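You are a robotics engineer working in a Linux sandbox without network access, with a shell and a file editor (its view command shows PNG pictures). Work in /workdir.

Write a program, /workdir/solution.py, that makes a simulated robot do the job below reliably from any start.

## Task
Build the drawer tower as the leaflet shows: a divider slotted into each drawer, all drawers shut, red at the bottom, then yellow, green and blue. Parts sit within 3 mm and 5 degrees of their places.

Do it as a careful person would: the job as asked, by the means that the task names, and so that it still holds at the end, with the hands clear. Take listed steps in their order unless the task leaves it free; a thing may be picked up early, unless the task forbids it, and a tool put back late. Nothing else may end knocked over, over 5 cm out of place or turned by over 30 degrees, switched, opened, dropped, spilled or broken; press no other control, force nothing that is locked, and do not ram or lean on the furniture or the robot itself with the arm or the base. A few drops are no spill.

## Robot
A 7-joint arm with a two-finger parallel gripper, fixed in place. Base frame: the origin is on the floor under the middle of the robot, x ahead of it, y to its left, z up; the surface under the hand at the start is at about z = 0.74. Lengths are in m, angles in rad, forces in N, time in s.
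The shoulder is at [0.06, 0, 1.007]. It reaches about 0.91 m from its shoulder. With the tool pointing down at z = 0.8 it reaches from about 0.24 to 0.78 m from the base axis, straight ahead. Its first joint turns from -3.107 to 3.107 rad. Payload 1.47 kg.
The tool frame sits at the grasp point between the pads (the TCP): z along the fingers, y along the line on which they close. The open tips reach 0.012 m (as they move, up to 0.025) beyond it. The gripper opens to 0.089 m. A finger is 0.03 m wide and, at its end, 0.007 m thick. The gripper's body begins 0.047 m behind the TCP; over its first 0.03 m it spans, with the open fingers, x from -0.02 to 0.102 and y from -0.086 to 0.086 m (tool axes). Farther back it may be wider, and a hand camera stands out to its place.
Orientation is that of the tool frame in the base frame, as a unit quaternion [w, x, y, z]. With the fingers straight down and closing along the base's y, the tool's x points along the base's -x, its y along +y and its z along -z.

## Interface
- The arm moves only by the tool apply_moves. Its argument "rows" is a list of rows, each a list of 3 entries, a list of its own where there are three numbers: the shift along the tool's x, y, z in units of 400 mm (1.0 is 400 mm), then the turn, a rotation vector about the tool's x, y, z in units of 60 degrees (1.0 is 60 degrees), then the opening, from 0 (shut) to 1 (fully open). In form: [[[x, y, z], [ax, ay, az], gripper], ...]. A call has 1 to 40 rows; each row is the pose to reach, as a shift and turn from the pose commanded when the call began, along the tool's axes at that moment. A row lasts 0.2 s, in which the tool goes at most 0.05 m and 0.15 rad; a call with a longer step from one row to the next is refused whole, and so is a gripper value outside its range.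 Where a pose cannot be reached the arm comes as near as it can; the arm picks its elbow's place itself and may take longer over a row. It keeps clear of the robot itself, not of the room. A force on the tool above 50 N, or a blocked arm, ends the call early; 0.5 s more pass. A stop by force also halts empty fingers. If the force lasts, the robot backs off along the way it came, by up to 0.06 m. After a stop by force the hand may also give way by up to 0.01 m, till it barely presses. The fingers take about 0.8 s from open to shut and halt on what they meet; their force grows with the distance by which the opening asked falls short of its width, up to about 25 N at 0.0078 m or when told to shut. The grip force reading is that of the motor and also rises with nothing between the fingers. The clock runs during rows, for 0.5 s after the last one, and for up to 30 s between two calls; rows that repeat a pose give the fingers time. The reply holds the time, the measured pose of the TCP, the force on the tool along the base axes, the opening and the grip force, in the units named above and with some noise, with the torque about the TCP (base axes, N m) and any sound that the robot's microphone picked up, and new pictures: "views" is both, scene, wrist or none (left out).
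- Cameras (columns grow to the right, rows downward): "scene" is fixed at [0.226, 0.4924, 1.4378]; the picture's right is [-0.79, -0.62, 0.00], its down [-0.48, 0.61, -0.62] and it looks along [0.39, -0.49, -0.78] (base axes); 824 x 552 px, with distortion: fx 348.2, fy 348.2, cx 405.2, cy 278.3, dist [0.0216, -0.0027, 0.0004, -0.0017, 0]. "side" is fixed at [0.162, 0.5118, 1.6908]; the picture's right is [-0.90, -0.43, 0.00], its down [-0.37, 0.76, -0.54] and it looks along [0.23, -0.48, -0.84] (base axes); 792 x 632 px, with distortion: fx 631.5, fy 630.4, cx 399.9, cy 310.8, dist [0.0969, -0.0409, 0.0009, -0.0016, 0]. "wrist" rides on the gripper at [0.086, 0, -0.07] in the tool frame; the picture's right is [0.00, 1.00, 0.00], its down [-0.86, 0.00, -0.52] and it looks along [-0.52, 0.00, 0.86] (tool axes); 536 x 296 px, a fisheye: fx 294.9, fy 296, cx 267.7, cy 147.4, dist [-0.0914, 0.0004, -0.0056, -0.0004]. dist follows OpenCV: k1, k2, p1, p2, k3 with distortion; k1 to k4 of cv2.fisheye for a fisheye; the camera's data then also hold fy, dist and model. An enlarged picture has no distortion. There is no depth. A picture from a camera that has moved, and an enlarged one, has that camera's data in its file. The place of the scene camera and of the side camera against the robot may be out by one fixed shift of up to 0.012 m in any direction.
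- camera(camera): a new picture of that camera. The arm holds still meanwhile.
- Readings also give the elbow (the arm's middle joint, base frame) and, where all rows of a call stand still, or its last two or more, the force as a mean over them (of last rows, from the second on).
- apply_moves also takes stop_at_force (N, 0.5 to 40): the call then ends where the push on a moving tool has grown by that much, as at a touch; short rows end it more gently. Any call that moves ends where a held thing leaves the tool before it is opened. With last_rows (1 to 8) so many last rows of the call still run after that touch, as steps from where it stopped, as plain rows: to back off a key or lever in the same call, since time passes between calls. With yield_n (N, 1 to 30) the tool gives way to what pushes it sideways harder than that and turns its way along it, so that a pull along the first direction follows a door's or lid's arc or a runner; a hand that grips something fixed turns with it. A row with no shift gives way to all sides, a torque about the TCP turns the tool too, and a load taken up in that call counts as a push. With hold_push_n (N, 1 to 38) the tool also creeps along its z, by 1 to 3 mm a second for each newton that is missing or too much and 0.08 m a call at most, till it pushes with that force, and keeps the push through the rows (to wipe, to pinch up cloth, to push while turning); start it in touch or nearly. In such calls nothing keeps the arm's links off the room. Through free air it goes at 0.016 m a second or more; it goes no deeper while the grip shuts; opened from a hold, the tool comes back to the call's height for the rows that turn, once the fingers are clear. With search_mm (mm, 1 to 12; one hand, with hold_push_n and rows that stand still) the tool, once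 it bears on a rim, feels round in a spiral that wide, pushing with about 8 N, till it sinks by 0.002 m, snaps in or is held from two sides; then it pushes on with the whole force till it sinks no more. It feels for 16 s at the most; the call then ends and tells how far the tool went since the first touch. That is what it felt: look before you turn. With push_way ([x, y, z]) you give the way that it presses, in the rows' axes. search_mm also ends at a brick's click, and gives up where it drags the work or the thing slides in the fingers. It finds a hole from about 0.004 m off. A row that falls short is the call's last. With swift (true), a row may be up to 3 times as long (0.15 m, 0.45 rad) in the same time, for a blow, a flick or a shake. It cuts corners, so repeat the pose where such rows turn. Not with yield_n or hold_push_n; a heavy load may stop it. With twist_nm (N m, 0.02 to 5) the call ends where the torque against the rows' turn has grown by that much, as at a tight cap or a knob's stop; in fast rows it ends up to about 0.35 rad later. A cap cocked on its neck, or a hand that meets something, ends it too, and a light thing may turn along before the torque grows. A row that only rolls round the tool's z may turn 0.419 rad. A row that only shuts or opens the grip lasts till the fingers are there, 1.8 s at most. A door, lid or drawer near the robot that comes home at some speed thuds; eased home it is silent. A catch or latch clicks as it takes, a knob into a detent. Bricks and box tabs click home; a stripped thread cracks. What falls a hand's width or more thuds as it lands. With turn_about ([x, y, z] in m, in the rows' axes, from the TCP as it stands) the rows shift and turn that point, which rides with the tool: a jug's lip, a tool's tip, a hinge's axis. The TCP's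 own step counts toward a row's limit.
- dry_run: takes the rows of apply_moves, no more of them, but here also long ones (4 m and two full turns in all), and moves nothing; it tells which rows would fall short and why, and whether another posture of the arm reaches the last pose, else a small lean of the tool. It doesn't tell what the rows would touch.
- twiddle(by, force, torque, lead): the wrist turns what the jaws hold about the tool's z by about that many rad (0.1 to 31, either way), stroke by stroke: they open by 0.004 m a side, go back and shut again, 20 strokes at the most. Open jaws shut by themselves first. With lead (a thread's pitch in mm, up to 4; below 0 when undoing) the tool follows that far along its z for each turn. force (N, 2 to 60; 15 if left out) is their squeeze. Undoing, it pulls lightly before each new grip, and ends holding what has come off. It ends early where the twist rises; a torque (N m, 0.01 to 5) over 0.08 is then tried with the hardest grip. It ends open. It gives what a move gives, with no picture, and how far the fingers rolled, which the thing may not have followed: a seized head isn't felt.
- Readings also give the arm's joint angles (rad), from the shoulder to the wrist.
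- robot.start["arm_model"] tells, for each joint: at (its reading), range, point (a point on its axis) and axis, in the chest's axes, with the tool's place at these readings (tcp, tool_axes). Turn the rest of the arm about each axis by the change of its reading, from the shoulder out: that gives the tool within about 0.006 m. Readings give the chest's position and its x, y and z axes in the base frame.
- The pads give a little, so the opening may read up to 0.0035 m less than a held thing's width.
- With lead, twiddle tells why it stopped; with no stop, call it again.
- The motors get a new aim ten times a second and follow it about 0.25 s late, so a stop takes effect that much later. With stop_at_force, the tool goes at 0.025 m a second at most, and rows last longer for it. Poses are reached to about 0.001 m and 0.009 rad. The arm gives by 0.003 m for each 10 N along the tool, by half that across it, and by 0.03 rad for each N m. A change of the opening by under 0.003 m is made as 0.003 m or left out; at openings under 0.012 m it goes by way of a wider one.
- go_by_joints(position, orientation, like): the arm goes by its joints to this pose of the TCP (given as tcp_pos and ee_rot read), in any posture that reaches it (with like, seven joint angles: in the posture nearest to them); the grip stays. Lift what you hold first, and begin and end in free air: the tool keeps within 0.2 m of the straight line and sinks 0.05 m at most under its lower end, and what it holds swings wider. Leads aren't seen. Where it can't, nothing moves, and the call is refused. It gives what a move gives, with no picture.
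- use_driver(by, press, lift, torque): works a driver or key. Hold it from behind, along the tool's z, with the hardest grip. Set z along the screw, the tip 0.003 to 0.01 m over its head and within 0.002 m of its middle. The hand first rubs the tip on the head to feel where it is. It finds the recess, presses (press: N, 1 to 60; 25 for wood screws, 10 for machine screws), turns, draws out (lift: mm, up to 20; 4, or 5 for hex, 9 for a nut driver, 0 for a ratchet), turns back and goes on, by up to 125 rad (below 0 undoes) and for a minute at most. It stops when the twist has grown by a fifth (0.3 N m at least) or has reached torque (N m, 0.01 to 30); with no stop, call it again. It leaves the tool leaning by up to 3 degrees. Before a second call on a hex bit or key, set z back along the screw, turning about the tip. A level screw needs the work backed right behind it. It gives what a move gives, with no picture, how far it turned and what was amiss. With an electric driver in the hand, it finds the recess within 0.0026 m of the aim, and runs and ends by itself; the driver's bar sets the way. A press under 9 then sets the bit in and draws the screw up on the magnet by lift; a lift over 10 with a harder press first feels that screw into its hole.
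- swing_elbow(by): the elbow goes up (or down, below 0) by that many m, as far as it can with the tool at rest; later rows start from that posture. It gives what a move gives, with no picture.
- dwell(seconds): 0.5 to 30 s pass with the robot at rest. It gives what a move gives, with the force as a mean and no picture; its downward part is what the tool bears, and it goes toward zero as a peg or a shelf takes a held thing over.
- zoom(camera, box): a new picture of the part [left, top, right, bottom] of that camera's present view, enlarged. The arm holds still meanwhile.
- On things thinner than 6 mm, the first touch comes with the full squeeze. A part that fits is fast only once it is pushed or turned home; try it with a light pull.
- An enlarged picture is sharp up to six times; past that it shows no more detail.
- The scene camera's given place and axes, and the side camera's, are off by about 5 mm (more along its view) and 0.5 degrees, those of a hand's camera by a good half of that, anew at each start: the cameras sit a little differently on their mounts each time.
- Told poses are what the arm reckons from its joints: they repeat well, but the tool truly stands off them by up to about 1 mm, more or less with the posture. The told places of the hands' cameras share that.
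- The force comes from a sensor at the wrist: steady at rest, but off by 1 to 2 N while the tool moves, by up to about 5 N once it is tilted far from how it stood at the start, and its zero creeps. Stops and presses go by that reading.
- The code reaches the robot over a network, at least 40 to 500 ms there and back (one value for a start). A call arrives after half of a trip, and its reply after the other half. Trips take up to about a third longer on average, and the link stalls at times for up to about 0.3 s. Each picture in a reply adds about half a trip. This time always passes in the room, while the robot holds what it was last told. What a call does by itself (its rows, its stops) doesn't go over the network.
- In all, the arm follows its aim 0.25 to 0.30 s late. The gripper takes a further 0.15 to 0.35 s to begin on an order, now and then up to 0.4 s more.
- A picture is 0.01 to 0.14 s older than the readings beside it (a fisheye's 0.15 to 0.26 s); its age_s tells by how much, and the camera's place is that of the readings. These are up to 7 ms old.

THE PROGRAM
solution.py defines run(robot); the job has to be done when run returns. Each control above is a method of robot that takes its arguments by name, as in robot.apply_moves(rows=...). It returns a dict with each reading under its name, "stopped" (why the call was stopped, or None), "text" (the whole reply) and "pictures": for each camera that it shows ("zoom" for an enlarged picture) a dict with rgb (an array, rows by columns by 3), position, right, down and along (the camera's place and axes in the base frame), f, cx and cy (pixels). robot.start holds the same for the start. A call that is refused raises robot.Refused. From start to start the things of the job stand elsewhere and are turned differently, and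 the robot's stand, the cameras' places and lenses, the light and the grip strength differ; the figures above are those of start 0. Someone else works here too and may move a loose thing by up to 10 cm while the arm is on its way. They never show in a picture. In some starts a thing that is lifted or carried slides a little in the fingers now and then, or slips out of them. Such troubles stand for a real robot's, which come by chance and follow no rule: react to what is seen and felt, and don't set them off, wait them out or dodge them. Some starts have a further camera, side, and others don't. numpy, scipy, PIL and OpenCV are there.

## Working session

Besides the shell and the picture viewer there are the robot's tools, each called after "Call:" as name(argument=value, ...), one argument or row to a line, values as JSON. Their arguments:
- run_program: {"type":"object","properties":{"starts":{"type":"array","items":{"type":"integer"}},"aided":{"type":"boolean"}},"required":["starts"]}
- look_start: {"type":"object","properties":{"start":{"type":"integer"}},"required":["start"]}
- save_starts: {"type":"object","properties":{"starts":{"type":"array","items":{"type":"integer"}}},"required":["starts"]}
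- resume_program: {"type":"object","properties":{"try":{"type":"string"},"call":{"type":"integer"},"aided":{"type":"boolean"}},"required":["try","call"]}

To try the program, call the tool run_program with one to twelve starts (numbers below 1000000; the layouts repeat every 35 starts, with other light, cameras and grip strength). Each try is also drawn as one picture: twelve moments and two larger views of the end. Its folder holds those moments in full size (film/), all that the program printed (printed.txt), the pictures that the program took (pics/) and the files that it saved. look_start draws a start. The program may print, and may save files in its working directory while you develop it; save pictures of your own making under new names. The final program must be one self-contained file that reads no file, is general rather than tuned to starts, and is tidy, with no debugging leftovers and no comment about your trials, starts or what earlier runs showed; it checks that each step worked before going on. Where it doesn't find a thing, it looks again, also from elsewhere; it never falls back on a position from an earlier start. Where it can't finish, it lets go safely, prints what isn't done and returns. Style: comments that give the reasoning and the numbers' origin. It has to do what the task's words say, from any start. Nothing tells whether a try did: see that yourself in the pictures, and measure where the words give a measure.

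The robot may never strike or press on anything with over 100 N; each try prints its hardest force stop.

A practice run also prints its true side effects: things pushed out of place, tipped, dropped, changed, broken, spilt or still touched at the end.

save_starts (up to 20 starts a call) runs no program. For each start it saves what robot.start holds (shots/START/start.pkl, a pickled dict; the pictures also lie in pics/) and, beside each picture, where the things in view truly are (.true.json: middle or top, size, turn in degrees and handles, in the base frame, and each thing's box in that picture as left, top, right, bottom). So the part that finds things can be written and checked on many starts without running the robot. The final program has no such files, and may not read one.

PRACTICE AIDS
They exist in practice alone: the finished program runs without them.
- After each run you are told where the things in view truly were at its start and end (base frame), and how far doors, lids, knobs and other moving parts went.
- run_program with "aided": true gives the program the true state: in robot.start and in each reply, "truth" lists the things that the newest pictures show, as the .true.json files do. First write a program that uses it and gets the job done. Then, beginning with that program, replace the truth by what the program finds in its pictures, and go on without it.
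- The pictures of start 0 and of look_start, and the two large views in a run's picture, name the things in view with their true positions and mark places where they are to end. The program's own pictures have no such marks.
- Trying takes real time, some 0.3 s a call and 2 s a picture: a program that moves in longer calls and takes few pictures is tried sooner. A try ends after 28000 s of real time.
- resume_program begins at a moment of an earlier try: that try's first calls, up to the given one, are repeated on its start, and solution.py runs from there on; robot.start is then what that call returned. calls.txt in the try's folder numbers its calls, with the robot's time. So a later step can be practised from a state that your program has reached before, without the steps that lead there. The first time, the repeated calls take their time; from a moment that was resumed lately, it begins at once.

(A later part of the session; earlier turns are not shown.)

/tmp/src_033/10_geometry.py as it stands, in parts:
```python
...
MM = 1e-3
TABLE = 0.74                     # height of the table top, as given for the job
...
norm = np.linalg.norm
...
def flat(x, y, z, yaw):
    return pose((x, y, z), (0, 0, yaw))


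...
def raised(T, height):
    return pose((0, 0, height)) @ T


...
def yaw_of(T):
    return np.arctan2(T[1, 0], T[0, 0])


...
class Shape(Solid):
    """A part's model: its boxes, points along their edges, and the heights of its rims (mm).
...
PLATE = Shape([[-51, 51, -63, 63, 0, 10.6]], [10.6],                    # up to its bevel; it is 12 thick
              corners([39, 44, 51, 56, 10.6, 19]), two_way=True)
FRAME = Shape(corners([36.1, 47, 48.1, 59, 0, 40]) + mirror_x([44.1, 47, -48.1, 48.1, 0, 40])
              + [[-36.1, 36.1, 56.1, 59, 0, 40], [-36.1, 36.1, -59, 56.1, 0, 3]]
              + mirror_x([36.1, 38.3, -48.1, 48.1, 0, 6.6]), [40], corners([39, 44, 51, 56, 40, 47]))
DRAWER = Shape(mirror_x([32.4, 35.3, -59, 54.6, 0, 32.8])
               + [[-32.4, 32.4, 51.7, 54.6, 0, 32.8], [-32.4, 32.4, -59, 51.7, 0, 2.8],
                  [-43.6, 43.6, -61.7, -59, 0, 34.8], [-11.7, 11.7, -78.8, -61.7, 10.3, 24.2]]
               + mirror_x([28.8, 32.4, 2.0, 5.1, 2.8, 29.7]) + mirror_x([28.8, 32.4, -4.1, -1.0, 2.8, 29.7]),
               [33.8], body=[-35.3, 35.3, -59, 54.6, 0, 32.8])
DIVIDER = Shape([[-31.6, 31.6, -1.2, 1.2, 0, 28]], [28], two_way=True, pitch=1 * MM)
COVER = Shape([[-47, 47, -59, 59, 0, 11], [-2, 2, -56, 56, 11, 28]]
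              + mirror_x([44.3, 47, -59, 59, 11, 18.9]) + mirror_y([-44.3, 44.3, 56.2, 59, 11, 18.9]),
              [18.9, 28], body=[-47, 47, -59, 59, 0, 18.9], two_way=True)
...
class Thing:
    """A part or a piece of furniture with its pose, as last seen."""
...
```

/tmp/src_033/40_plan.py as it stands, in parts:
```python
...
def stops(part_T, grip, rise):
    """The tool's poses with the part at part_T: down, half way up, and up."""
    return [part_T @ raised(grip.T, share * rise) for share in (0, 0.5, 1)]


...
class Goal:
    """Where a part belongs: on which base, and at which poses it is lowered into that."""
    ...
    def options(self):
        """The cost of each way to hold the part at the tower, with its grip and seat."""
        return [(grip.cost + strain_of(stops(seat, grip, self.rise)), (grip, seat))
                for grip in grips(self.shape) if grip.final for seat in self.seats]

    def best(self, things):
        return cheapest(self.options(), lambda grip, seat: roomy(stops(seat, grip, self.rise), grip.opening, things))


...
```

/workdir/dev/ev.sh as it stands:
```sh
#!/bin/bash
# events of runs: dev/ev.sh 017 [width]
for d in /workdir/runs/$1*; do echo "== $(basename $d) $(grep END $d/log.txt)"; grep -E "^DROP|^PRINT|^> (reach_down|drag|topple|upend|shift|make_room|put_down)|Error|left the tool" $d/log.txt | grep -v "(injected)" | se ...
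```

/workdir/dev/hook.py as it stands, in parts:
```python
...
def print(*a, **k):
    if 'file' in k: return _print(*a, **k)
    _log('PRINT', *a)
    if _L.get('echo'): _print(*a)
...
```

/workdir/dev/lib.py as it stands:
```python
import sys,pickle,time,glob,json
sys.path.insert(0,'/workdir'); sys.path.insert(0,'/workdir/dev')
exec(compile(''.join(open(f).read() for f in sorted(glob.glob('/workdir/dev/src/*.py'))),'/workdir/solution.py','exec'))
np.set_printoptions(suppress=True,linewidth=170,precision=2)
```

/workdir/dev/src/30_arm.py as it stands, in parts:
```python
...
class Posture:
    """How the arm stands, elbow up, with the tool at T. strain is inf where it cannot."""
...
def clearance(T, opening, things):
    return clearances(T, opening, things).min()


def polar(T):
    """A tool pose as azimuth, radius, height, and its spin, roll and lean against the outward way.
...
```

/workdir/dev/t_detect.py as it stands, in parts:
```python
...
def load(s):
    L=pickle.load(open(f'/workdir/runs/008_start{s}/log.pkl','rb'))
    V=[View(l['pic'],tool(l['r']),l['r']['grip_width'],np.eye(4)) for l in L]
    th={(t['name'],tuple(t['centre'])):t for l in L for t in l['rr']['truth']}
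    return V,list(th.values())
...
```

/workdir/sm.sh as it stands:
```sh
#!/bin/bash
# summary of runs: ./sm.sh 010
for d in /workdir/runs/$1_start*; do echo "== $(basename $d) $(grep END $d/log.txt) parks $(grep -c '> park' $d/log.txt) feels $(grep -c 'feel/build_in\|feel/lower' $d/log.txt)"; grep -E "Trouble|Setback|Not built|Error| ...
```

Call:
run_program(
  starts=[74,75,76,77,78,79,85,86,87,88,89],
)

```text
start 74: the program ran to its end; ended at 1105 s after 552 calls; force stops 0; side effects: none; picture: runs/035_start74/film.png
truly, at the start (base frame, m): weighted foot plate middle [0.737, 0.08, 0.749], turned -85.0 degrees; tier frame middle [0.547, 0.1, 0.763], turned -20.0 degrees; red stacking drawer middle [0.852, -0.196, 0.757], turned -84.0 degrees; black divider middle [0.504, -0.345, 0.758], turned -80.0 degrees; tier frame middle [0.703, 0.222, 0.763], turned -101.0 degrees; yellow stacking drawer middle [0.607, -0.054, 0.757], turned 87.0 degrees; black divider middle [0.539, -0.338, 0.758], turned -80.0 degrees; tier frame middle [0.563, 0.371, 0.763], turned 135.0 degrees; green stacking drawer middle [0.771, -0.061, 0.757], turned 102.0 degrees; black divider middle [0.575, -0.332, 0.758], turned -80.0 degrees; tier frame middle [0.713, 0.471, 0.763], turned -179.0 degrees; blue stacking drawer middle [0.637, -0.201, 0.757], turned -109.0 degrees; black divider middle [0.61, -0.326, 0.758], turned -80.0 degrees; tower top cover middle [0.832, -0.406, 0.754], turned -90.0 degrees; divider block middle [0.557, -0.335, 0.746], turned -80.0 degrees
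truly, at the end (base frame, m): weighted foot plate middle [0.737, 0.08, 0.749], turned -85.0 degrees; tier frame middle [0.738, 0.081, 0.775], turned -85.0 degrees; red stacking drawer middle [0.725, 0.079, 0.772], turned -85.0 degrees; black divider middle [0.504, -0.345, 0.758], turned -80.0 degrees; tier frame middle [0.738, 0.081, 0.815], turned -85.0 degrees; yellow stacking drawer middle [0.725, 0.079, 0.812], turned -85.0 degrees; black divider middle [0.738, 0.08, 0.852], turned -85.0 degrees; tier frame middle [0.738, 0.08, 0.855], turned -85.0 degrees; green stacking drawer middle [0.725, 0.079, 0.852], turned -85.0 degrees; black divider middle [0.738, 0.08, 0.812], turned -85.0 degrees; tier frame middle [0.739, 0.08, 0.895], turned -85.0 degrees; blue stacking drawer middle [0.726, 0.079, 0.892], turned -85.0 degrees; black divider middle [0.738, 0.08, 0.772], turned -85.0 degrees; tower top cover middle [0.832, -0.406, 0.754], turned -90.0 degrees
truly, parts that move: door lever turns from 0 (shut) to 40 (open) degrees: -0 at the start, -0 to -0 on the way, -0 at the end

start 75: the program ran to its end; ended at 703 s after 352 calls; force stops 0; side effects: none; picture: runs/035_start75/film.png
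truly, at the start (base frame, m): weighted foot plate middle [0.65, 0.018, 0.749], turned 111.0 degrees; tier frame middle [0.494, 0.025, 0.763], turned -164.0 degrees; red stacking drawer middle [0.818, -0.26, 0.757], turned -135.0 degrees; black divider middle [0.441, -0.357, 0.758], turned -103.0 degrees; tier frame middle [0.666, 0.178, 0.763], turned -146.0 degrees; yellow stacking drawer middle [0.464, -0.112, 0.757], turned -87.0 degrees; black divider middle [0.477, -0.365, 0.758], turned -103.0 degrees; tier frame middle [0.491, 0.303, 0.763], turned 45.0 degrees; green stacking drawer middle [0.645, -0.139, 0.757], turned -89.0 degrees; black divider middle [0.512, -0.373, 0.758], turned -103.0 degrees; tier frame middle [0.642, 0.351, 0.763], turned -1.0 degrees; blue stacking drawer middle [0.443, -0.234, 0.757], turned -96.0 degrees; black divider middle [0.547, -0.382, 0.758], turned -103.0 degrees; tower top cover middle [0.678, -0.439, 0.754], turned 58.0 degrees; divider block middle [0.494, -0.369, 0.746], turned -103.0 degrees
truly, at the end (base frame, m): weighted foot plate middle [0.65, 0.018, 0.749], turned 111.0 degrees; tier frame middle [0.65, 0.017, 0.775], turned -69.0 degrees; red stacking drawer middle [0.637, 0.012, 0.772], turned -70.0 degrees; black divider middle [0.651, 0.018, 0.812], turned -69.0 degrees; tier frame middle [0.65, 0.017, 0.815], turned -69.0 degrees; yellow stacking drawer middle [0.638, 0.013, 0.812], turned -69.0 degrees; black divider middle [0.65, 0.017, 0.772], turned -70.0 degrees; tier frame middle [0.65, 0.017, 0.855], turned -70.0 degrees; green stacking drawer middle [0.638, 0.012, 0.852], turned -70.0 degrees; black divider middle [0.65, 0.017, 0.852], turned -70.0 degrees; tier frame middle [0.65, 0.017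, 0.895], turned -69.0 degrees; blue stacking drawer middle [0.637, 0.013, 0.892], turned -69.0 degrees; black divider middle [0.649, 0.018, 0.892], turned -70.0 degrees; tower top cover middle [0.65, 0.017, 0.926], turned 111.0 degrees

start 76: the program ran to its end; ended at 795 s after 404 calls; force stops 0; side effects: none; picture: runs/035_start76/film.png
truly, at the start (base frame, m): weighted foot plate middle [0.639, -0.017, 0.749], turned 63.0 degrees; tier frame middle [0.471, 0.061, 0.763], turned -104.0 degrees; red stacking drawer middle [0.626, -0.286, 0.757], turned -82.0 degrees; black divider middle [0.426, -0.432, 0.758], turned -73.0 degrees; tier frame middle [0.652, 0.14, 0.763], turned 7.0 degrees; yellow stacking drawer middle [0.461, -0.112, 0.757], turned -102.0 degrees; black divider middle [0.461, -0.422, 0.758], turned -73.0 degrees; tier frame middle [0.475, 0.325, 0.763], turned 96.0 degrees; green stacking drawer middle [0.656, -0.16, 0.757], turned -83.0 degrees; black divider middle [0.495, -0.412, 0.758], turned -73.0 degrees; tier frame middle [0.664, 0.328, 0.763], turned 155.0 degrees; blue stacking drawer middle [0.45, -0.237, 0.757], turned 90.0 degrees; black divider middle [0.529, -0.401, 0.758], turned -73.0 degrees; tower top cover middle [0.716, -0.444, 0.754], turned 141.0 degrees; divider block middle [0.478, -0.417, 0.746], turned -73.0 degrees
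truly, at the end (base frame, m): weighted foot plate middle [0.639, -0.017, 0.749], turned 63.0 degrees; tier frame middle [0.639, -0.017, 0.775], turned -117.0 degrees; red stacking drawer middle [0.628, -0.011, 0.772], turned -117.0 degrees; black divider middle [0.639, -0.015, 0.892], turned 63.0 degrees; tier frame middle [0.639, -0.017, 0.815], turned -117.0 degrees; yellow stacking drawer middle [0.628, -0.01, 0.812], turned -117.0 degrees; black divider middle [0.639, -0.016, 0.852], turned -118.0 degrees; tier frame middle [0.639, -0.016, 0.855], turned -117.0 degrees; green stacking drawer middle [0.627, -0.01, 0.852], turned -118.0 degrees; black divider middle [0.639, -0.016, 0.812], turned -117.0 degrees; tier frame middle [0.639, -0.016, 0.895], turned -117.0 degrees; blue stacking drawer middle [0.627, -0.01, 0.892], turned -117.0 degrees; black divider middle [0.639, -0.017, 0.772], turned -117.0 degrees; tower top cover middle [0.639, -0.016, 0.926], turned 63.0 degrees

start 77: the program ran to its end; ended at 716 s after 382 calls; force stops 0; side effects: none; picture: runs/035_start77/film.png
truly, at the start (base frame, m): weighted foot plate middle [0.535, -0.008, 0.749], turned 80.0 degrees; tier frame middle [0.339, 0.128, 0.763], turned -152.0 degrees; red stacking drawer middle [0.591, -0.309, 0.757], turned -89.0 degrees; black divider middle [0.314, -0.42, 0.758], turned -95.0 degrees; tier frame middle [0.583, 0.143, 0.763], turned -75.0 degrees; yellow stacking drawer middle [0.368, -0.049, 0.757], turned -3.0 degrees; black divider middle [0.35, -0.423, 0.758], turned -95.0 degrees; tier frame middle [0.365, 0.346, 0.763], turned -98.0 degrees; green stacking drawer middle [0.532, -0.162, 0.757], turned -85.0 degrees; black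 divider middle [0.386, -0.426, 0.758], turned -95.0 degrees; tier frame middle [0.653, 0.307, 0.763], turned -40.0 degrees; blue stacking drawer middle [0.352, -0.278, 0.757], turned -109.0 degrees; black divider middle [0.422, -0.429, 0.758], turned -95.0 degrees; tower top cover middle [0.61, -0.47, 0.754], turned -127.0 degrees; drawer tower leaflet middle [0.789, -0.057, 0.873], turned -90.0 degrees
truly, at the end (base frame, m): weighted foot plate middle [0.535, -0.009, 0.749], turned 80.0 degrees; tier frame middle [0.536, -0.009, 0.775], turned -100.0 degrees; red stacking drawer middle [0.523, -0.006, 0.772], turned -100.0 degrees; black divider middle [0.536, -0.009, 0.892], turned -100.0 degrees; tier frame middle [0.536, -0.009, 0.815], turned -100.0 degrees; yellow stacking drawer middle [0.523, -0.007, 0.812], turned -100.0 degrees; black divider middle [0.535, -0.009, 0.852], turned -100.0 degrees; tier frame middle [0.535, -0.009, 0.855], turned -100.0 degrees; green stacking drawer middle [0.522, -0.007, 0.852], turned -100.0 degrees; black divider middle [0.536, -0.009, 0.812], turned -99.0 degrees; tier frame middle [0.536, -0.009, 0.895], turned -100.0 degrees; blue stacking drawer middle [0.523, -0.007, 0.892], turned -100.0 degrees; black divider middle [0.536, -0.008, 0.772], turned -100.0 degrees; tower top cover middle [0.536, -0.008, 0.926], turned -100.0 degrees
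truly, parts that move: door lever turns from 0 (shut) to 40 (open) degrees: -0 at the start, -0 to -0 on the way, -0 at the end

start 78: the program ran to its end; ended at 770 s after 397 calls; force stops 0; side effects: none; picture: runs/035_start78/film.png
truly, at the start (base frame, m): weighted foot plate middle [0.589, -0.034, 0.749], turned 79.0 degrees; tier frame middle [0.62, 0.139, 0.763], turned 46.0 degrees; red stacking drawer middle [0.779, -0.339, 0.757], turned -40.0 degrees; black divider middle [0.5, -0.446, 0.758], turned -94.0 degrees; tier frame middle [0.791, 0.037, 0.763], turned 88.0 degrees; yellow stacking drawer middle [0.544, -0.165, 0.757], turned -82.0 degrees; black divider middle [0.536, -0.448, 0.758], turned -94.0 degrees; tier frame middle [0.538, 0.378, 0.763], turned -86.0 degrees; green stacking drawer middle [0.749, -0.185, 0.757], turned -93.0 degrees; black divider middle [0.572, -0.451, 0.758], turned -94.0 degrees; tier frame middle [0.707, 0.324, 0.763], turned 56.0 degrees; blue stacking drawer middle [0.587, -0.292, 0.757], turned -92.0 degrees; black divider middle [0.608, -0.453, 0.758], turned -94.0 degrees; tower top cover middle [0.724, -0.532, 0.754], turned -57.0 degrees; divider block middle [0.554, -0.45, 0.746], turned -94.0 degrees
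truly, at the end (base frame, m): weighted foot plate middle [0.59, -0.034, 0.749], turned 79.0 degrees; tier frame middle [0.59, -0.034, 0.775], turned -101.0 degrees; red stacking drawer middle [0.577, -0.032, 0.772], turned -101.0 degrees; black divider middle [0.59, -0.034, 0.772], turned -101.0 degrees; tier frame middle [0.59, -0.034, 0.855], turned -101.0 degrees; yellow stacking drawer middle [0.577, -0.032, 0.812], turned -101.0 degrees; black divider middle [0.59, -0.035, 0.812], turned -101.0 degrees; tier frame middle [0.59, -0.034, 0.815], turned -101.0 degrees; green stacking drawer middle [0.577, -0.031, 0.852], turned -101.0 degrees; black divider middle [0.591, -0.034, 0.852], turned -101.0 degrees; tier frame middle [0.59, -0.034, 0.895], turned -101.0 degrees; blue stacking drawer middle [0.577, -0.031, 0.892], turned -101.0 degrees; black divider middle [0.59, -0.033, 0.892], turned -101.0 degrees; tower top cover middle [0.59, -0.033, 0.926], turned -101.0 degrees

start 79: the program ran to its end; ended at 777 s after 415 calls; force stops 0; side effects: none; picture: runs/035_start79/film.png
truly, at the start (base frame, m): weighted foot plate middle [0.708, -0.09, 0.749], turned -74.0 degrees; tier frame middle [0.488, -0.062, 0.763], turned 92.0 degrees; red stacking drawer middle [0.721, -0.357, 0.757], turned -86.0 degrees; black divider middle [0.47, -0.456, 0.758], turned -106.0 degrees; tier frame middle [0.634, 0.095, 0.763], turned 177.0 degrees; yellow stacking drawer middle [0.504, -0.215, 0.757], turned -85.0 degrees; black divider middle [0.505, -0.465, 0.758], turned -106.0 degrees; tier frame middle [0.542, 0.266, 0.763], turned -25.0 degrees; green stacking drawer middle [0.671, -0.22, 0.757], turned -94.0 degrees; black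 divider middle [0.539, -0.475, 0.758], turned -106.0 degrees; tier frame middle [0.717, 0.247, 0.763], turned -166.0 degrees; blue stacking drawer middle [0.539, -0.337, 0.757], turned -97.0 degrees; black divider middle [0.574, -0.484, 0.758], turned -106.0 degrees; tower top cover middle [0.735, -0.505, 0.754], turned -102.0 degrees
truly, at the end (base frame, m): weighted foot plate middle [0.734, -0.036, 0.749], turned -75.0 degrees; tier frame middle [0.733, -0.036, 0.815], turned -75.0 degrees; red stacking drawer middle [0.721, -0.04, 0.772], turned -74.0 degrees; black divider middle [0.733, -0.036, 0.852], turned -75.0 degrees; tier frame middle [0.734, -0.036, 0.775], turned -75.0 degrees; yellow stacking drawer middle [0.721, -0.04, 0.812], turned -74.0 degrees; black divider middle [0.733, -0.036, 0.812], turned -74.0 degrees; tier frame middle [0.733, -0.037, 0.895], turned -75.0 degrees; green stacking drawer middle [0.721, -0.04, 0.852], turned -75.0 degrees; black divider middle [0.734, -0.036, 0.772], turned -74.0 degrees; tier frame middle [0.733, -0.036, 0.855], turned -75.0 degrees; blue stacking drawer middle [0.72, -0.04, 0.892], turned -75.0 degrees; black divider middle [0.733, -0.036, 0.892], turned -75.0 degrees; tower top cover middle [0.733, -0.037, 0.926], turned -75.0 degrees

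start 85: the program ran to its end; ended at 723 s after 352 calls; force stops 0; side effects: none; picture: runs/035_start85/film.png
truly, at the start (base frame, m): weighted foot plate middle [0.542, -0.083, 0.749], turned -98.0 degrees; tier frame middle [0.355, -0.02, 0.763], turned -155.0 degrees; red stacking drawer middle [0.611, -0.375, 0.757], turned -87.0 degrees; black divider middle [0.327, -0.462, 0.758], turned -93.0 degrees; tier frame middle [0.517, 0.081, 0.763], turned -89.0 degrees; yellow stacking drawer middle [0.366, -0.205, 0.757], turned -119.0 degrees; black divider middle [0.363, -0.464, 0.758], turned -93.0 degrees; tier frame middle [0.391, 0.204, 0.763], turned -94.0 degrees; green stacking drawer middle [0.534, -0.223, 0.757], turned -86.0 degrees; black divider middle [0.399, -0.466, 0.758], turned -93.0 degrees; tier frame middle [0.659, 0.296, 0.763], turned 85.0 degrees; blue stacking drawer middle [0.373, -0.344, 0.757], turned -97.0 degrees; black divider middle [0.435, -0.468, 0.758], turned -93.0 degrees; tower top cover middle [0.6, -0.54, 0.754], turned -116.0 degrees; divider block middle [0.381, -0.465, 0.746], turned -93.0 degrees
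truly, at the end (base frame, m): weighted foot plate middle [0.542, -0.083, 0.749], turned -98.0 degrees; tier frame middle [0.542, -0.084, 0.775], turned -98.0 degrees; red stacking drawer middle [0.529, -0.082, 0.772], turned -98.0 degrees; black divider middle [0.543, -0.084, 0.892], turned -98.0 degrees; tier frame middle [0.542, -0.084, 0.815], turned -98.0 degrees; yellow stacking drawer middle [0.53, -0.082, 0.812], turned -98.0 degrees; black divider middle [0.543, -0.084, 0.852], turned -97.0 degrees; tier frame middle [0.543, -0.084, 0.855], turned -98.0 degrees; green stacking drawer middle [0.53, -0.082, 0.852], turned -98.0 degrees; black divider middle [0.543, -0.084, 0.812], turned -98.0 degrees; tier frame middle [0.543, -0.084, 0.895], turned -98.0 degrees; blue stacking drawer middle [0.53, -0.082, 0.892], turned -98.0 degrees; black divider middle [0.542, -0.084, 0.772], turned -98.0 degrees; tower top cover middle [0.543, -0.084, 0.926], turned -98.0 degrees; drawer tower leaflet middle [0.779, -0.056, 0.873], turned -75.0 degrees
truly, parts that move: door lever turns from 0 (shut) to 40 (open) degrees: -0 at the start, -0 to -0 on the way, -0 at the end

start 86: the program ran to its end; ended at 982 s after 521 calls; force stops 0; side effects: none; picture: runs/035_start86/film.png
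truly, at the start (base frame, m): weighted foot plate middle [0.577, -0.045, 0.749], turned -100.0 degrees; tier frame middle [0.447, 0.109, 0.763], turned -105.0 degrees; red stacking drawer middle [0.608, -0.287, 0.757], turned -92.0 degrees; black divider middle [0.366, -0.367, 0.758], turned -118.0 degrees; tier frame middle [0.618, 0.103, 0.763], turned -98.0 degrees; yellow stacking drawer middle [0.411, -0.068, 0.757], turned -67.0 degrees; black divider middle [0.398, -0.384, 0.758], turned -118.0 degrees; tier frame middle [0.446, 0.37, 0.763], turned -76.0 degrees; green stacking drawer middle [0.609, -0.174, 0.757], turned -87.0 degrees; black divider middle [0.43, -0.401, 0.758], turned -118.0 degrees; tier frame middle [0.596, 0.246, 0.763], turned 97.0 degrees; blue stacking drawer middle [0.424, -0.241, 0.757], turned -102.0 degrees; black divider middle [0.462, -0.418, 0.758], turned -118.0 degrees; tower top cover middle [0.713, -0.43, 0.754], turned -157.0 degrees; divider block middle [0.414, -0.393, 0.746], turned -118.0 degrees; drawer tower leaflet middle [0.828, -0.092, 0.873], turned -94.0 degrees
truly, at the end (base frame, m): weighted foot plate middle [0.577, -0.045, 0.749], turned -100.0 degrees; tier frame middle [0.577, -0.045, 0.775], turned -100.0 degrees; red stacking drawer middle [0.565, -0.042, 0.772], turned -100.0 degrees; black divider middle [0.577, -0.045, 0.772], turned -100.0 degrees; tier frame middle [0.577, -0.045, 0.815], turned -100.0 degrees; yellow stacking drawer middle [0.565, -0.042, 0.812], turned -100.0 degrees; black divider middle [0.578, -0.044, 0.812], turned -100.0 degrees; tier frame middle [0.577, -0.045, 0.895], turned -100.0 degrees; green stacking drawer middle [0.564, -0.044, 0.852], turned -100.0 degrees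; black divider middle [0.577, -0.046, 0.852], turned -100.0 degrees; tier frame middle [0.577, -0.045, 0.855], turned -100.0 degrees; blue stacking drawer middle [0.564, -0.043, 0.892], turned -100.0 degrees; black divider middle [0.577, -0.044, 0.892], turned -100.0 degrees; tower top cover middle [0.578, -0.045, 0.926], turned -100.0 degrees

start 87: the program ran to its end; ended at 884 s after 467 calls; force stops 0; side effects: none; picture: runs/035_start87/film.png
truly, at the start (base frame, m): weighted foot plate middle [0.555, 0.014, 0.749], turned -77.0 degrees; tier frame middle [0.332, 0.165, 0.763], turned 8.0 degrees; red stacking drawer middle [0.528, -0.232, 0.757], turned -89.0 degrees; black divider middle [0.397, -0.352, 0.758], turned -119.0 degrees; tier frame middle [0.544, 0.166, 0.763], turned -90.0 degrees; yellow stacking drawer middle [0.366, -0.019, 0.757], turned -124.0 degrees; black divider middle [0.429, -0.37, 0.758], turned -119.0 degrees; tier frame middle [0.375, 0.347, 0.763], turned -61.0 degrees; green stacking drawer middle [0.538, -0.121, 0.757], turned -87.0 degrees; black divider middle [0.46, -0.387, 0.758], turned -119.0 degrees; tier frame middle [0.563, 0.388, 0.763], turned -99.0 degrees; blue stacking drawer middle [0.39, -0.223, 0.757], turned 1.0 degrees; black divider middle [0.492, -0.405, 0.758], turned -119.0 degrees; tower top cover middle [0.642, -0.426, 0.754], turned -119.0 degrees; divider block middle [0.445, -0.379, 0.746], turned -119.0 degrees
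truly, at the end (base frame, m): weighted foot plate middle [0.555, 0.014, 0.749], turned -77.0 degrees; tier frame middle [0.555, 0.014, 0.815], turned -77.0 degrees; red stacking drawer middle [0.542, 0.011, 0.772], turned -77.0 degrees; black divider middle [0.555, 0.014, 0.772], turned -77.0 degrees; tier frame middle [0.555, 0.014, 0.775], turned -77.0 degrees; yellow stacking drawer middle [0.542, 0.011, 0.812], turned -77.0 degrees; black divider middle [0.555, 0.013, 0.812], turned -77.0 degrees; tier frame middle [0.556, 0.014, 0.855], turned -77.0 degrees; green stacking drawer middle [0.543, 0.01, 0.852], turned -77.0 degrees; black divider middle [0.556, 0.013, 0.852], turned -77.0 degrees; tier frame middle [0.556, 0.014, 0.895], turned -77.0 degrees; blue stacking drawer middle [0.543, 0.011, 0.892], turned -77.0 degrees; black divider middle [0.556, 0.014, 0.892], turned -77.0 degrees; tower top cover middle [0.556, 0.014, 0.926], turned -77.0 degrees; drawer tower leaflet middle [0.759, -0.049, 0.873], turned -95.0 degrees

start 88: the program ran to its end; ended at 835 s after 418 calls; force stops 0; side effects: none; picture: runs/035_start88/film.png
truly, at the start (base frame, m): weighted foot plate middle [0.687, -0.038, 0.749], turned -102.0 degrees; tier frame middle [0.505, 0.0, 0.763], turned -94.0 degrees; red stacking drawer middle [0.676, -0.284, 0.757], turned -90.0 degrees; black divider middle [0.487, -0.44, 0.758], turned -76.0 degrees; tier frame middle [0.681, 0.119, 0.763], turned -107.0 degrees; yellow stacking drawer middle [0.516, -0.122, 0.757], turned -87.0 degrees; black divider middle [0.522, -0.431, 0.758], turned -76.0 degrees; tier frame middle [0.532, 0.39, 0.763], turned -127.0 degrees; green stacking drawer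 middle [0.673, -0.164, 0.757], turned -91.0 degrees; black divider middle [0.557, -0.423, 0.758], turned -76.0 degrees; tier frame middle [0.702, 0.293, 0.763], turned 118.0 degrees; blue stacking drawer middle [0.512, -0.262, 0.757], turned -92.0 degrees; black divider middle [0.592, -0.414, 0.758], turned -76.0 degrees; tower top cover middle [0.742, -0.455, 0.754], turned -4.0 degrees; divider block middle [0.54, -0.427, 0.746], turned -76.0 degrees
truly, at the end (base frame, m): weighted foot plate middle [0.687, -0.038, 0.749], turned -102.0 degrees; tier frame middle [0.687, -0.038, 0.775], turned -102.0 degrees; red stacking drawer middle [0.674, -0.035, 0.772], turned -102.0 degrees; black divider middle [0.688, -0.038, 0.892], turned -102.0 degrees; tier frame middle [0.687, -0.038, 0.815], turned -102.0 degrees; yellow stacking drawer middle [0.675, -0.034, 0.812], turned -102.0 degrees; black divider middle [0.687, -0.039, 0.852], turned -102.0 degrees; tier frame middle [0.687, -0.038, 0.855], turned -102.0 degrees; green stacking drawer middle [0.675, -0.036, 0.852], turned -102.0 degrees; black divider middle [0.686, -0.037, 0.772], turned -102.0 degrees; tier frame middle [0.688, -0.038, 0.895], turned -103.0 degrees; blue stacking drawer middle [0.675, -0.035, 0.892], turned -103.0 degrees; black divider middle [0.687, -0.037, 0.812], turned -102.0 degrees; tower top cover middle [0.688, -0.038, 0.926], turned 77.0 degrees

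start 89: the program ran to its end; ended at 703 s after 370 calls; force stops 0; side effects: none; picture: runs/035_start89/film.png
truly, at the start (base frame, m): weighted foot plate middle [0.701, 0.041, 0.749], turned -92.0 degrees; tier frame middle [0.473, 0.068, 0.763], turned -178.0 degrees; red stacking drawer middle [0.689, -0.24, 0.757], turned -95.0 degrees; black divider middle [0.469, -0.404, 0.758], turned -68.0 degrees; tier frame middle [0.599, 0.21, 0.763], turned -86.0 degrees; yellow stacking drawer middle [0.494, -0.061, 0.757], turned -94.0 degrees; black divider middle [0.503, -0.391, 0.758], turned -68.0 degrees; tier frame middle [0.539, 0.383, 0.763], turned 74.0 degrees; green stacking drawer middle [0.706, -0.111, 0.757], turned -93.0 degrees; black divider middle [0.536, -0.377, 0.758], turned -68.0 degrees; tier frame middle [0.777, 0.319, 0.763], turned 21.0 degrees; blue stacking drawer middle [0.516, -0.195, 0.757], turned -102.0 degrees; black divider middle [0.57, -0.363, 0.758], turned -68.0 degrees; tower top cover middle [0.743, -0.383, 0.754], turned -152.0 degrees; divider block middle [0.52, -0.384, 0.746], turned -68.0 degrees
truly, at the end (base frame, m): weighted foot plate middle [0.701, 0.041, 0.749], turned -92.0 degrees; tier frame middle [0.701, 0.041, 0.775], turned -92.0 degrees; red stacking drawer middle [0.688, 0.041, 0.772], turned -92.0 degrees; black divider middle [0.702, 0.039, 0.892], turned -92.0 degrees; tier frame middle [0.702, 0.041, 0.815], turned -92.0 degrees; yellow stacking drawer middle [0.689, 0.041, 0.812], turned -92.0 degrees; black divider middle [0.703, 0.041, 0.852], turned -92.0 degrees; tier frame middle [0.702, 0.041, 0.855], turned -92.0 degrees; green stacking drawer middle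 [0.689, 0.041, 0.852], turned -92.0 degrees; black divider middle [0.702, 0.04, 0.812], turned -92.0 degrees; tier frame middle [0.702, 0.04, 0.895], turned -92.0 degrees; blue stacking drawer middle [0.689, 0.04, 0.892], turned -92.0 degrees; black divider middle [0.701, 0.04, 0.772], turned -92.0 degrees; tower top cover middle [0.702, 0.04, 0.926], turned -92.0 degrees
```

```bash
cd /workdir; dev/ev.sh 035 100; ./sm.sh 035 | grep ==; f=runs/035_start74/log.txt; n=$(grep -n "Setback" $f | head -1 | cut -d: -f1); sed -n "$((n-14)),$((n+8))p" $f | cut -c1-190
```

```text
== 035_start74 END 12 clock 1105.0 cpu 116
[shift];[shift];[shift];Setback: no way to take the divider to the tower.;Setback: no way to take the divider to the tower.;Setback: no way to take the divider to the tower.;Setback: no way to take the divider to the tower.;Setback: no way to take the divider to the tower.;Setback: no way to take the divider to the tower.;Setback: no way to take the divider to the tower.;Setback: no way to take the divider to the tower.;Setback: no way to take the divider to the tower.;Setback: no way to take the divider to the tower.;Not built in: divider, cover.;
== 035_start75 END 14 clock 702.5 cpu 65
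The tower is built.;
== 035_start76 END 14 clock 794.8 cpu 87
Setback: the frame is not where it was.;[shift];The tower is built.;
== 035_start77 END 14 clock 716.0 cpu 70
Setback: the fingers met something on their way to the cover.;The tower is built.;
== 035_start78 END 14 clock 769.4 cpu 71
[shift];[shift];The tower is built.;
== 035_start79 END 14 clock 777.3 cpu 82
Setback: the plate is no longer where it was.;[put_down];[shift];The tower is built.;
== 035_start85 END 14 clock 722.9 cpu 65
The tower is built.;
== 035_start86 END 14 clock 982.3 cpu 119
[shift];[make_room];[shift];Setback: the yellow drawer is not where it was.;Setback: the yellow drawer does not look as it should in the fingers.;[put_down];Setback: something stands where the yellow drawer was to be put down.;[put_down];
NATURAL t=593;Setback: a move ended early: stopped in row 7: the held thing left the tool.;f 0.62 tilt 0.08 [ 429. -401.  758.];
NATURAL t=771;Setback: a move ended early: stopped in row 8: the held thing left the tool.;f 0.57 tilt 0.00 [ 422. -244.  757.];The tower is built.;
== 035_start87 END 14 clock 883.6 cpu 95
[shift];
NATURAL t=398;Setback: a move ended early: stopped in row 5: the held thing left the tool.;f 0.48 tilt 0.01 [406. 318. 764.];
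NATURAL t=761;Setback: a move ended early: stopped in row 8: the held thing left the tool.;f 0.72 tilt 0.00 [ 639. -426.  753.];The tower is built.;
== 035_start88 END 14 clock 834.4 cpu 86
Setback: the frame is not where it was.;[shift];[shift];The tower is built.;
== 035_start89 END 14 clock 703.2 cpu 68
[shift];The tower is built.;
== 035_start74 END 12 clock 1105.0 cpu 116 parks 3 feels 22
== 035_start75 END 14 clock 702.5 cpu 65 parks 0 feels 26
== 035_start76 END 14 clock 794.8 cpu 87 parks 1 feels 26
== 035_start77 END 14 clock 716.0 cpu 70 parks 0 feels 26
== 035_start78 END 14 clock 769.4 cpu 71 parks 2 feels 26
== 035_start79 END 14 clock 777.3 cpu 82 parks 2 feels 26
== 035_start85 END 14 clock 722.9 cpu 65 parks 0 feels 26
== 035_start86 END 14 clock 982.3 cpu 119 parks 2 feels 27
== 035_start87 END 14 clock 883.6 cpu 95 parks 1 feels 28
== 035_start88 END 14 clock 834.4 cpu 86 parks 2 feels 26
== 035_start89 END 14 clock 703.2 cpu 68 parks 1 feels 26
  t=682 feel/lower n=6 z=0.9513 err [-0.   0.  -0.3  4.  -0.7 -0.9] F [0.0, -0.5, -0.4] w 0.0241 j3 -0.16 j6 1.20 j7 -0.02  
    fit v[115] measure_load drawer m=0.61 seen=0.42 f=414 d [ 0.6  0.1 -0.2 -2.1  0.  -3.5]
    fit v[115] measure_load drawer m=0.61 seen=0.42 f=414 d [ 0.   0.  -0.  -0.   0.  -0.4]
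  t=683 go/line n=2 z=0.9479 err [ 0.4 -0.2 -0.7  3.8  1.4 -0.5] F [0.0, -0.4, -0.2] w 0.0241 j3 -0.16 j6 1.19 j7 -0.02  
  t=686 feel/lower n=12 z=0.9074 err [-0.5 -0.1  3.8  3.9 -0.6 -0.5] F [0.0, -0.5, 0.7] w 0.0241 j3 -0.15 j6 1.08 j7 -0.02 stopped in row 12: the force on the tool changed by as much as was 
    fit v[116] measure_load drawer m=0.65 seen=0.41 f=414 d [ 0.4  0.   0.2  3.   0.  -3.6]
    fit v[116] measure_load drawer m=0.65 seen=0.41 f=414 d [ 0.   0.  -0.  -0.  -0.  -0.4]
  t=688 go/line n=2 z=0.9082 err [-0.   1.  -0.1  4.1 -1.6 -0.6] F [0.3, -0.6, -0.4] w 0.0241 j3 -0.15 j6 1.09 j7 -0.02  
  t=690 feel/shut n=3 z=0.9083 err [ 0.   0.   0.1  4.   0.4 -2.6] F [-1.4, -1.0, -0.3] w 0.0241 j3 -0.15 j6 1.11 j7 -0.02  
    fit v[117] measure_load drawer m=0.66 seen=0.38 f=414 d [ 0.3  0.1 -0.4  1.4  0.  -1.5]
    fit v[117] measure_load drawer m=0.66 seen=0.38 f=414 d [ 0.   0.  -0.   0.1  0.  -0.1]
  t=692 grip/let_go n=2 z=0.9082 err [ 0.   0.1 -0.   4.   0.4 -2.6] F [0.1, -0.6, 0.1] w 0.0376 j3 -0.15 j6 1.11 j7 -0.02  
  t=694 go/line n=6 z=0.9536 err [ 0.1 -0.6  0.4  4.   0.4 -2.6] F [0.2, -0.4, 0.0] w 0.0376 j3 -0.15 j6 1.22 j7 -0.02  
    fit v[118] build_in drawer m=0.63 seen=0.42 f=655 d [-0.5 -0.1 -0.3 -1.5 -0.1 -0.8]
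PRINT Setback: no way to take the divider to the tower.
> regroup cpu 71
  t=695 grip/free_hand n=2 z=0.9534 err [-0.  -0.3  0.   4.   0.4 -2.6] F [0.0, -0.3, 0.1] w 0.0376 j3 -0.15 j6 1.22 j7 -0.02  
  t=698 go/line n=7 z=1.0136 err [ 0.2  0.4  0.2  4.   0.4 -2.6] F [0.1, -0.5, 0.0] w 0.0376 j3 -0.15 j6 1.39 j7 -0.01  
> survey cpu 71
  t=703 go/travel n=24 z=1.1399 err [-0.1  0.4 -0.1 -1.4  0.6 -2.6] F [-0.1, -0.4, 0.2] w 0.0376 j3 -0.48 j6 0.85 j7 0.18  
  t=705 grip/travel n=2 z=1.1397 err [-0.1  0.3 -0.3 -1.4  0.6 -2.6] F [-0.1, -0.5, 0.2] w 0.0888 j3 -0.48 j6 0.85 j7 0.18  
  t=708 go/travel n=11 z=1.1405 err [-0.1  0.3  0.5 -3.7  1.9 -0.2] F [0.0, -0.3, 0.3] w 0.0888 j3 -0.31 j6 0.85 j7 0.12  
  t=712 go/travel n=12 z=1.1998 err [-0.   0.3 -0.2 -0.3 -4.6 -0.9] F [-0.2, 0.0, 0.2] w 0.0888 j3 -0.18 j6 0.53 j7 0.21  
```

```bash
cd /workdir; grep "^> \(pick\|sight\)" runs/035_start74/log.txt | cut -c1-120 | tail -14; cd dev; cat > /tmp/r74.py <<'E'
from lib import *
V=pickle.load(open('/workdir/runs/035_start74/views.pkl','rb'))
r=V[119]
SH={'frame':FRAME,'divider':DIVIDER,'cover':COVER,'plate':PLATE}
things=[Thing(n,SH.get(n, DRAWER if 'drawer' in n else Shape(bx,[0])),T) for n,bx,T in r['things']]
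for t in things: print(t.name,t.middle,round(np.degrees(yaw_of(t.T)),1))
dr=[t for t in things if t.name=='blue drawer'][0]; blk=[t for t in things if t.name=='block'][0]
goal=Goal('divider',dr)
print(goal.best(things))
for c,(g,seat) in sorted(goal.options(),key=lambda p:p[0])[:30]:
    P=[Posture(T) for T in stops(seat,g,goal.rise)]
    print(round(c,2),polar(seat@g.T).round(2),[(round(p.stretch,3),round(p.bend,2),round(p.roll,2)) for p in (P[0],P[-1])],[round(1e3*clearance(T,g.opening,things),1) for T in stops(seat,g,goal.rise)])
E
PYTHONPATH=.:$PYTHONPATH OMP_NUM_THREADS=1 python3 /tmp/r74.py
```

```text
> sight divider   ('grip', array([ 0. ,  0. , 38.4]), 0.0) cpu 50
> pick divider  ('grip', array([ 0. ,  0. , 38.4]), 0.0) cpu 51
> sight frame   ('grip', array([-45.6,  -2. ,  42.2]), 0.02) cpu 52
> pick frame  ('grip', array([-45.6,  -2. ,  42.2]), 0.02) cpu 53
> pick green drawer  ('grip', array([-33.9,  30.1,  37.2]), 0.02) cpu 57
> sight green drawer   ('grip', array([ -0. , -78.7,  32.2]), 0.0) cpu 58
> pick green drawer  ('grip', array([ -0. , -78.7,  32.2]), 0.0) cpu 58
> sight divider   ('grip', array([ 0. ,  0. , 38.4]), 0.0) cpu 61
> pick divider  ('grip', array([ 0. ,  0. , 38.4]), 0.0) cpu 62
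> pick frame  ('grip', array([ 5.3, 57.6, 40. ]), 0.3) cpu 65
> sight frame   ('grip', array([-45.6,  -2. ,  42.2]), 0.02) cpu 66
> pick frame  ('grip', array([-45.6,  -2. ,  42.2]), 0.02) cpu 67
> sight blue drawer   ('grip', array([ -0. , -78.7,  32.2]), 0.0) cpu 69
> pick blue drawer  ('grip', array([ -0. , -78.7,  32.2]), 0.0) cpu 69
leaflet [1.04 0.21 0.83] -82.7
plate [0.74 0.08 0.75] -84.7
frame [0.74 0.08 0.78] -84.6
red drawer [0.73 0.08 0.77] -84.5
divider [0.74 0.08 0.77] -84.6
frame [0.74 0.08 0.82] -84.5
yellow drawer [0.72 0.08 0.81] -84.5
divider [0.74 0.08 0.81] -84.4
frame [0.74 0.08 0.86] -84.6
green drawer [0.72 0.08 0.85] -84.5
divider [0.74 0.08 0.85] -84.6
frame [0.74 0.08 0.9 ] -84.7
blue drawer [0.73 0.08 0.89] -84.7
cover [ 0.83 -0.41  0.75] 90.2
block [ 0.56 -0.34  0.76] 99.9
(inf, None)
inf [ 0.1   0.68  0.92 -1.58  0.   -0.6 ] [(np.float64(0.634), np.float64(1.5), np.float64(1.29)), (np.float64(0.647), np.float64(1.68), np.float64(1.4))] [np.float64(6.1), np.float64(22.1), np.float64(30.0)]
inf [ 0.13  0.68  0.92  1.53  0.   -0.6 ] [(np.float64(0.641), np.float64(1.57), np.float64(-1.28)), (np.float64(0.654), np.float64(1.76), np.float64(-1.4))] [np.float64(6.1), np.float64(22.1), np.float64(30.0)]
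inf [ 0.11  0.68  0.92 -1.58  0.   -0.45] [(np.float64(0.631), np.float64(1.44), np.float64(1.35)), (np.float64(0.646), np.float64(1.63), np.float64(1.44))] [np.float64(7.5), np.float64(20.8), np.float64(30.0)]
inf [ 0.13  0.68  0.92  1.53  0.   -0.45] [(np.float64(0.636), np.float64(1.49), np.float64(-1.33)), (np.float64(0.651), np.float64(1.73), np.float64(-1.43))] [np.float64(7.5), np.float64(20.8), np.float64(30.0)]
inf [ 0.11  0.68  0.92 -1.59  0.   -0.3 ] [(np.float64(0.628), np.float64(1.39), np.float64(1.43)), (np.float64(0.645), np.float64(1.6), np.float64(1.48))] [np.float64(8.7), np.float64(19.6), np.float64(30.0)]
inf [ 0.13  0.68  0.92  1.54  0.   -0.3 ] [(np.float64(0.632), np.float64(1.43), np.float64(-1.39)), (np.float64(0.649), np.float64(1.68), np.float64(-1.46))] [np.float64(8.7), np.float64(19.6), np.float64(30.0)]
inf [ 0.11  0.68  0.92 -1.59  0.   -0.15] [(np.float64(0.627), np.float64(1.37), np.float64(1.51)), (np.float64(0.644), np.float64(1.58), np.float64(1.54))] [np.float64(9.4), np.float64(19.0), np.float64(30.0)]
inf [ 0.12  0.68  0.92  1.54  0.   -0.15] [(np.float64(0.629), np.float64(1.38), np.float64(-1.46)), (np.float64(0.646), np.float64(1.62), np.float64(-1.49))] [np.float64(9.4), np.float64(19.0), np.float64(30.0)]
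inf [ 0.12  0.68  0.92 -1.6   0.   -0.  ] [(np.float64(0.628), np.float64(1.36), np.float64(1.6)), (np.float64(0.645), np.float64(1.59), np.float64(1.6))] [np.float64(11.6), np.float64(19.8), np.float64(30.0)]
inf [ 0.12  0.68  0.92  1.55  0.   -0.  ] [(np.float64(0.628), np.float64(1.36), np.float64(-1.55)), (np.float64(0.645), np.float64(1.59), np.float64(-1.55))] [np.float64(11.6), np.float64(19.8), np.float64(30.0)]
inf [ 0.12  0.68  0.92 -1.6   0.    0.15] [(np.float64(0.629), np.float64(1.38), np.float64(1.68)), (np.float64(0.646), np.float64(1.62), np.float64(1.65))] [np.float64(9.4), np.float64(19.0), np.float64(30.0)]
inf [0.11 0.68 0.92 1.55 0.   0.15] [(np.float64(0.627), np.float64(1.37), np.float64(-1.63)), (np.float64(0.644), np.float64(1.58), np.float64(-1.6))] [np.float64(9.4), np.float64(19.0), np.float64(30.0)]
inf [ 0.13  0.68  0.92 -1.6  -0.    0.3 ] [(np.float64(0.632), np.float64(1.43), np.float64(1.75)), (np.float64(0.649), np.float64(1.68), np.float64(1.68))] [np.float64(8.7), np.float64(19.6), np.float64(30.0)]
inf [ 0.11  0.68  0.92  1.55 -0.    0.3 ] [(np.float64(0.628), np.float64(1.39), np.float64(-1.71)), (np.float64(0.645), np.float64(1.6), np.float64(-1.66))] [np.float64(8.7), np.float64(19.6), np.float64(30.0)]
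inf [ 0.13  0.68  0.92 -1.61  0.    0.45] [(np.float64(0.636), np.float64(1.49), np.float64(1.82)), (np.float64(0.651), np.float64(1.73), np.float64(1.71))] [np.float64(7.5), np.float64(20.8), np.float64(30.0)]
inf [0.11 0.68 0.92 1.56 0.   0.45] [(np.float64(0.631), np.float64(1.44), np.float64(-1.79)), (np.float64(0.646), np.float64(1.63), np.float64(-1.7))] [np.float64(7.5), np.float64(20.8), np.float64(30.0)]
inf [ 0.13  0.68  0.92 -1.61 -0.    0.6 ] [(np.float64(0.641), np.float64(1.57), np.float64(1.86)), (np.float64(0.654), np.float64(1.76), np.float64(1.75))] [np.float64(6.1), np.float64(22.1), np.float64(30.0)]
inf [ 0.1   0.68  0.92  1.56 -0.    0.6 ] [(np.float64(0.634), np.float64(1.5), np.float64(-1.85)), (np.float64(0.647), np.float64(1.68), np.float64(-1.74))] [np.float64(6.1), np.float64(22.1), np.float64(30.0)]
inf [ 0.13  0.68  0.92  1.53  0.   -0.6 ] [(np.float64(0.641), np.float64(1.57), np.float64(-1.28)), (np.float64(0.654), np.float64(1.76), np.float64(-1.4))] [np.float64(6.1), np.float64(22.1), np.float64(30.0)]
inf [ 0.1   0.68  0.92 -1.58  0.   -0.6 ] [(np.float64(0.634), np.float64(1.5), np.float64(1.29)), (np.float64(0.647), np.float64(1.68), np.float64(1.4))] [np.float64(6.1), np.float64(22.1), np.float64(30.0)]
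inf [ 0.13  0.68  0.92  1.53  0.   -0.45] [(np.float64(0.636), np.float64(1.49), np.float64(-1.33)), (np.float64(0.651), np.float64(1.73), np.float64(-1.43))] [np.float64(7.5), np.float64(20.8), np.float64(30.0)]
inf [ 0.11  0.68  0.92 -1.58  0.   -0.45] [(np.float64(0.631), np.float64(1.44), np.float64(1.35)), (np.float64(0.646), np.float64(1.63), np.float64(1.44))] [np.float64(7.5), np.float64(20.8), np.float64(30.0)]
inf [ 0.13  0.68  0.92  1.54  0.   -0.3 ] [(np.float64(0.632), np.float64(1.43), np.float64(-1.39)), (np.float64(0.649), np.float64(1.68), np.float64(-1.46))] [np.float64(8.7), np.float64(19.6), np.float64(30.0)]
inf [ 0.11  0.68  0.92 -1.59  0.   -0.3 ] [(np.float64(0.628), np.float64(1.39), np.float64(1.43)), (np.float64(0.645), np.float64(1.6), np.float64(1.48))] [np.float64(8.7), np.float64(19.6), np.float64(30.0)]
inf [ 0.12  0.68  0.92  1.54  0.   -0.15] [(np.float64(0.629), np.float64(1.38), np.float64(-1.46)), (np.float64(0.646), np.float64(1.62), np.float64(-1.49))] [np.float64(9.4), np.float64(19.0), np.float64(30.0)]
inf [ 0.11  0.68  0.92 -1.59 -0.   -0.15] [(np.float64(0.627), np.float64(1.37), np.float64(1.51)), (np.float64(0.644), np.float64(1.58), np.float64(1.54))] [np.float64(9.4), np.float64(19.0), np.float64(30.0)]
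inf [ 0.12  0.68  0.92  1.55  0.   -0.  ] [(np.float64(0.628), np.float64(1.36), np.float64(-1.55)), (np.float64(0.645), np.float64(1.59), np.float64(-1.55))] [np.float64(11.6), np.float64(19.8), np.float64(30.0)]
inf [ 0.12  0.68  0.92 -1.6   0.   -0.  ] [(np.float64(0.628), np.float64(1.36), np.float64(1.6)), (np.float64(0.645), np.float64(1.59), np.float64(1.6))] [np.float64(11.6), np.float64(19.8), np.float64(30.0)]
inf [0.11 0.68 0.92 1.55 0.   0.15] [(np.float64(0.627), np.float64(1.37), np.float64(-1.63)), (np.float64(0.644), np.float64(1.58), np.float64(-1.6))] [np.float64(9.4), np.float64(19.0), np.float64(30.0)]
inf [ 0.12  0.68  0.92 -1.6   0.    0.15] [(np.float64(0.629), np.float64(1.38), np.float64(1.68)), (np.float64(0.646), np.float64(1.62), np.float64(1.65))] [np.float64(9.4), np.float64(19.0), np.float64(30.0)]
```

```bash
cd /workdir/dev; cat > /tmp/reach.py <<'E'
from lib import *
def goals(T):
    fr=Thing('frame',FRAME,raised(T,132*MM)); f3=Thing('frame',FRAME,raised(T,92*MM)); dr=Thing('blue drawer',DRAWER,raised(T,135*MM))
    return [Goal('frame',f3),Goal('blue drawer',fr),Goal('divider',dr),Goal('cover',fr)]
for yaw in range(0,181,15):
    out=[]
    for k in range(4):
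        lo,hi=0.5,0.9
        for _ in range(8):
            r=(lo+hi)/2; T=flat(0.06+r,0,TABLE,np.radians(-90+yaw))
            if goals(T)[k].best([])[0]<np.inf: lo=r
            else: hi=r
        out.append(round(lo,3))
    print(yaw,out)
for f in sorted(glob.glob('/workdir/shots/*/*wrist*.true.json')+glob.glob('/workdir/shots/*/pics/*scene*.true.json'))[:25]:
    d=json.load(open(f)); d=d['things'] if isinstance(d,dict) and 'things' in d else d
    for t in d:
        if 'plate' in t['name']:
            c=np.array(t.get('centre',t.get('middle'))); print(f.split('/')[3],round(norm(c[:2]-[.06,0]),3),{k:v for k,v in t.items() if 'turn' in k or 'yaw' in k},round(np.degrees(np.arctan2(c[1],c[0]-.06))))
E
PYTHONPATH=.:$PYTHONPATH OMP_NUM_THREADS=1 python3 /tmp/reach.py
```

```text
0 [0.887, 0.898, 0.681, 0.897]
15 [0.895, 0.898, 0.719, 0.889]
30 [0.891, 0.892, 0.759, 0.869]
45 [0.869, 0.845, 0.794, 0.833]
60 [0.833, 0.786, 0.82, 0.784]
75 [0.863, 0.717, 0.838, 0.728]
90 [0.886, 0.686, 0.842, 0.678]
105 [0.898, 0.684, 0.838, 0.728]
120 [0.897, 0.68, 0.82, 0.784]
135 [0.88, 0.678, 0.795, 0.833]
150 [0.891, 0.675, 0.759, 0.869]
165 [0.895, 0.673, 0.719, 0.889]
180 [0.887, 0.673, 0.683, 0.897]
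0 0.541 {'yaw': -155.0} 7
1 0.392 {'yaw': -36.0} 4
10 0.538 {'yaw': -33.0} 7
11 0.36 {'yaw': -148.0} -10
12 0.477 {'yaw': -105.0} 9
13 0.399 {'yaw': -52.0} -11
14 0.629 {'yaw': -104.0} 5
15 0.489 {'yaw': -98.0} -10
16 0.519 {'yaw': -100.0} -5
17 0.495 {'yaw': -77.0} 2
18 0.628 {'yaw': -102.0} -3
19 0.642 {'yaw': -92.0} 4
2 0.649 {'yaw': -116.0} -6
3 0.476 {'yaw': -43.0} 3
4 0.682 {'yaw': -85.0} 7
5 0.59 {'yaw': 111.0} 2
6 0.579 {'yaw': 63.0} -2
7 0.475 {'yaw': 80.0} -1
8 0.53 {'yaw': 79.0} -4
9 0.654 {'yaw': -74.0} -8
```

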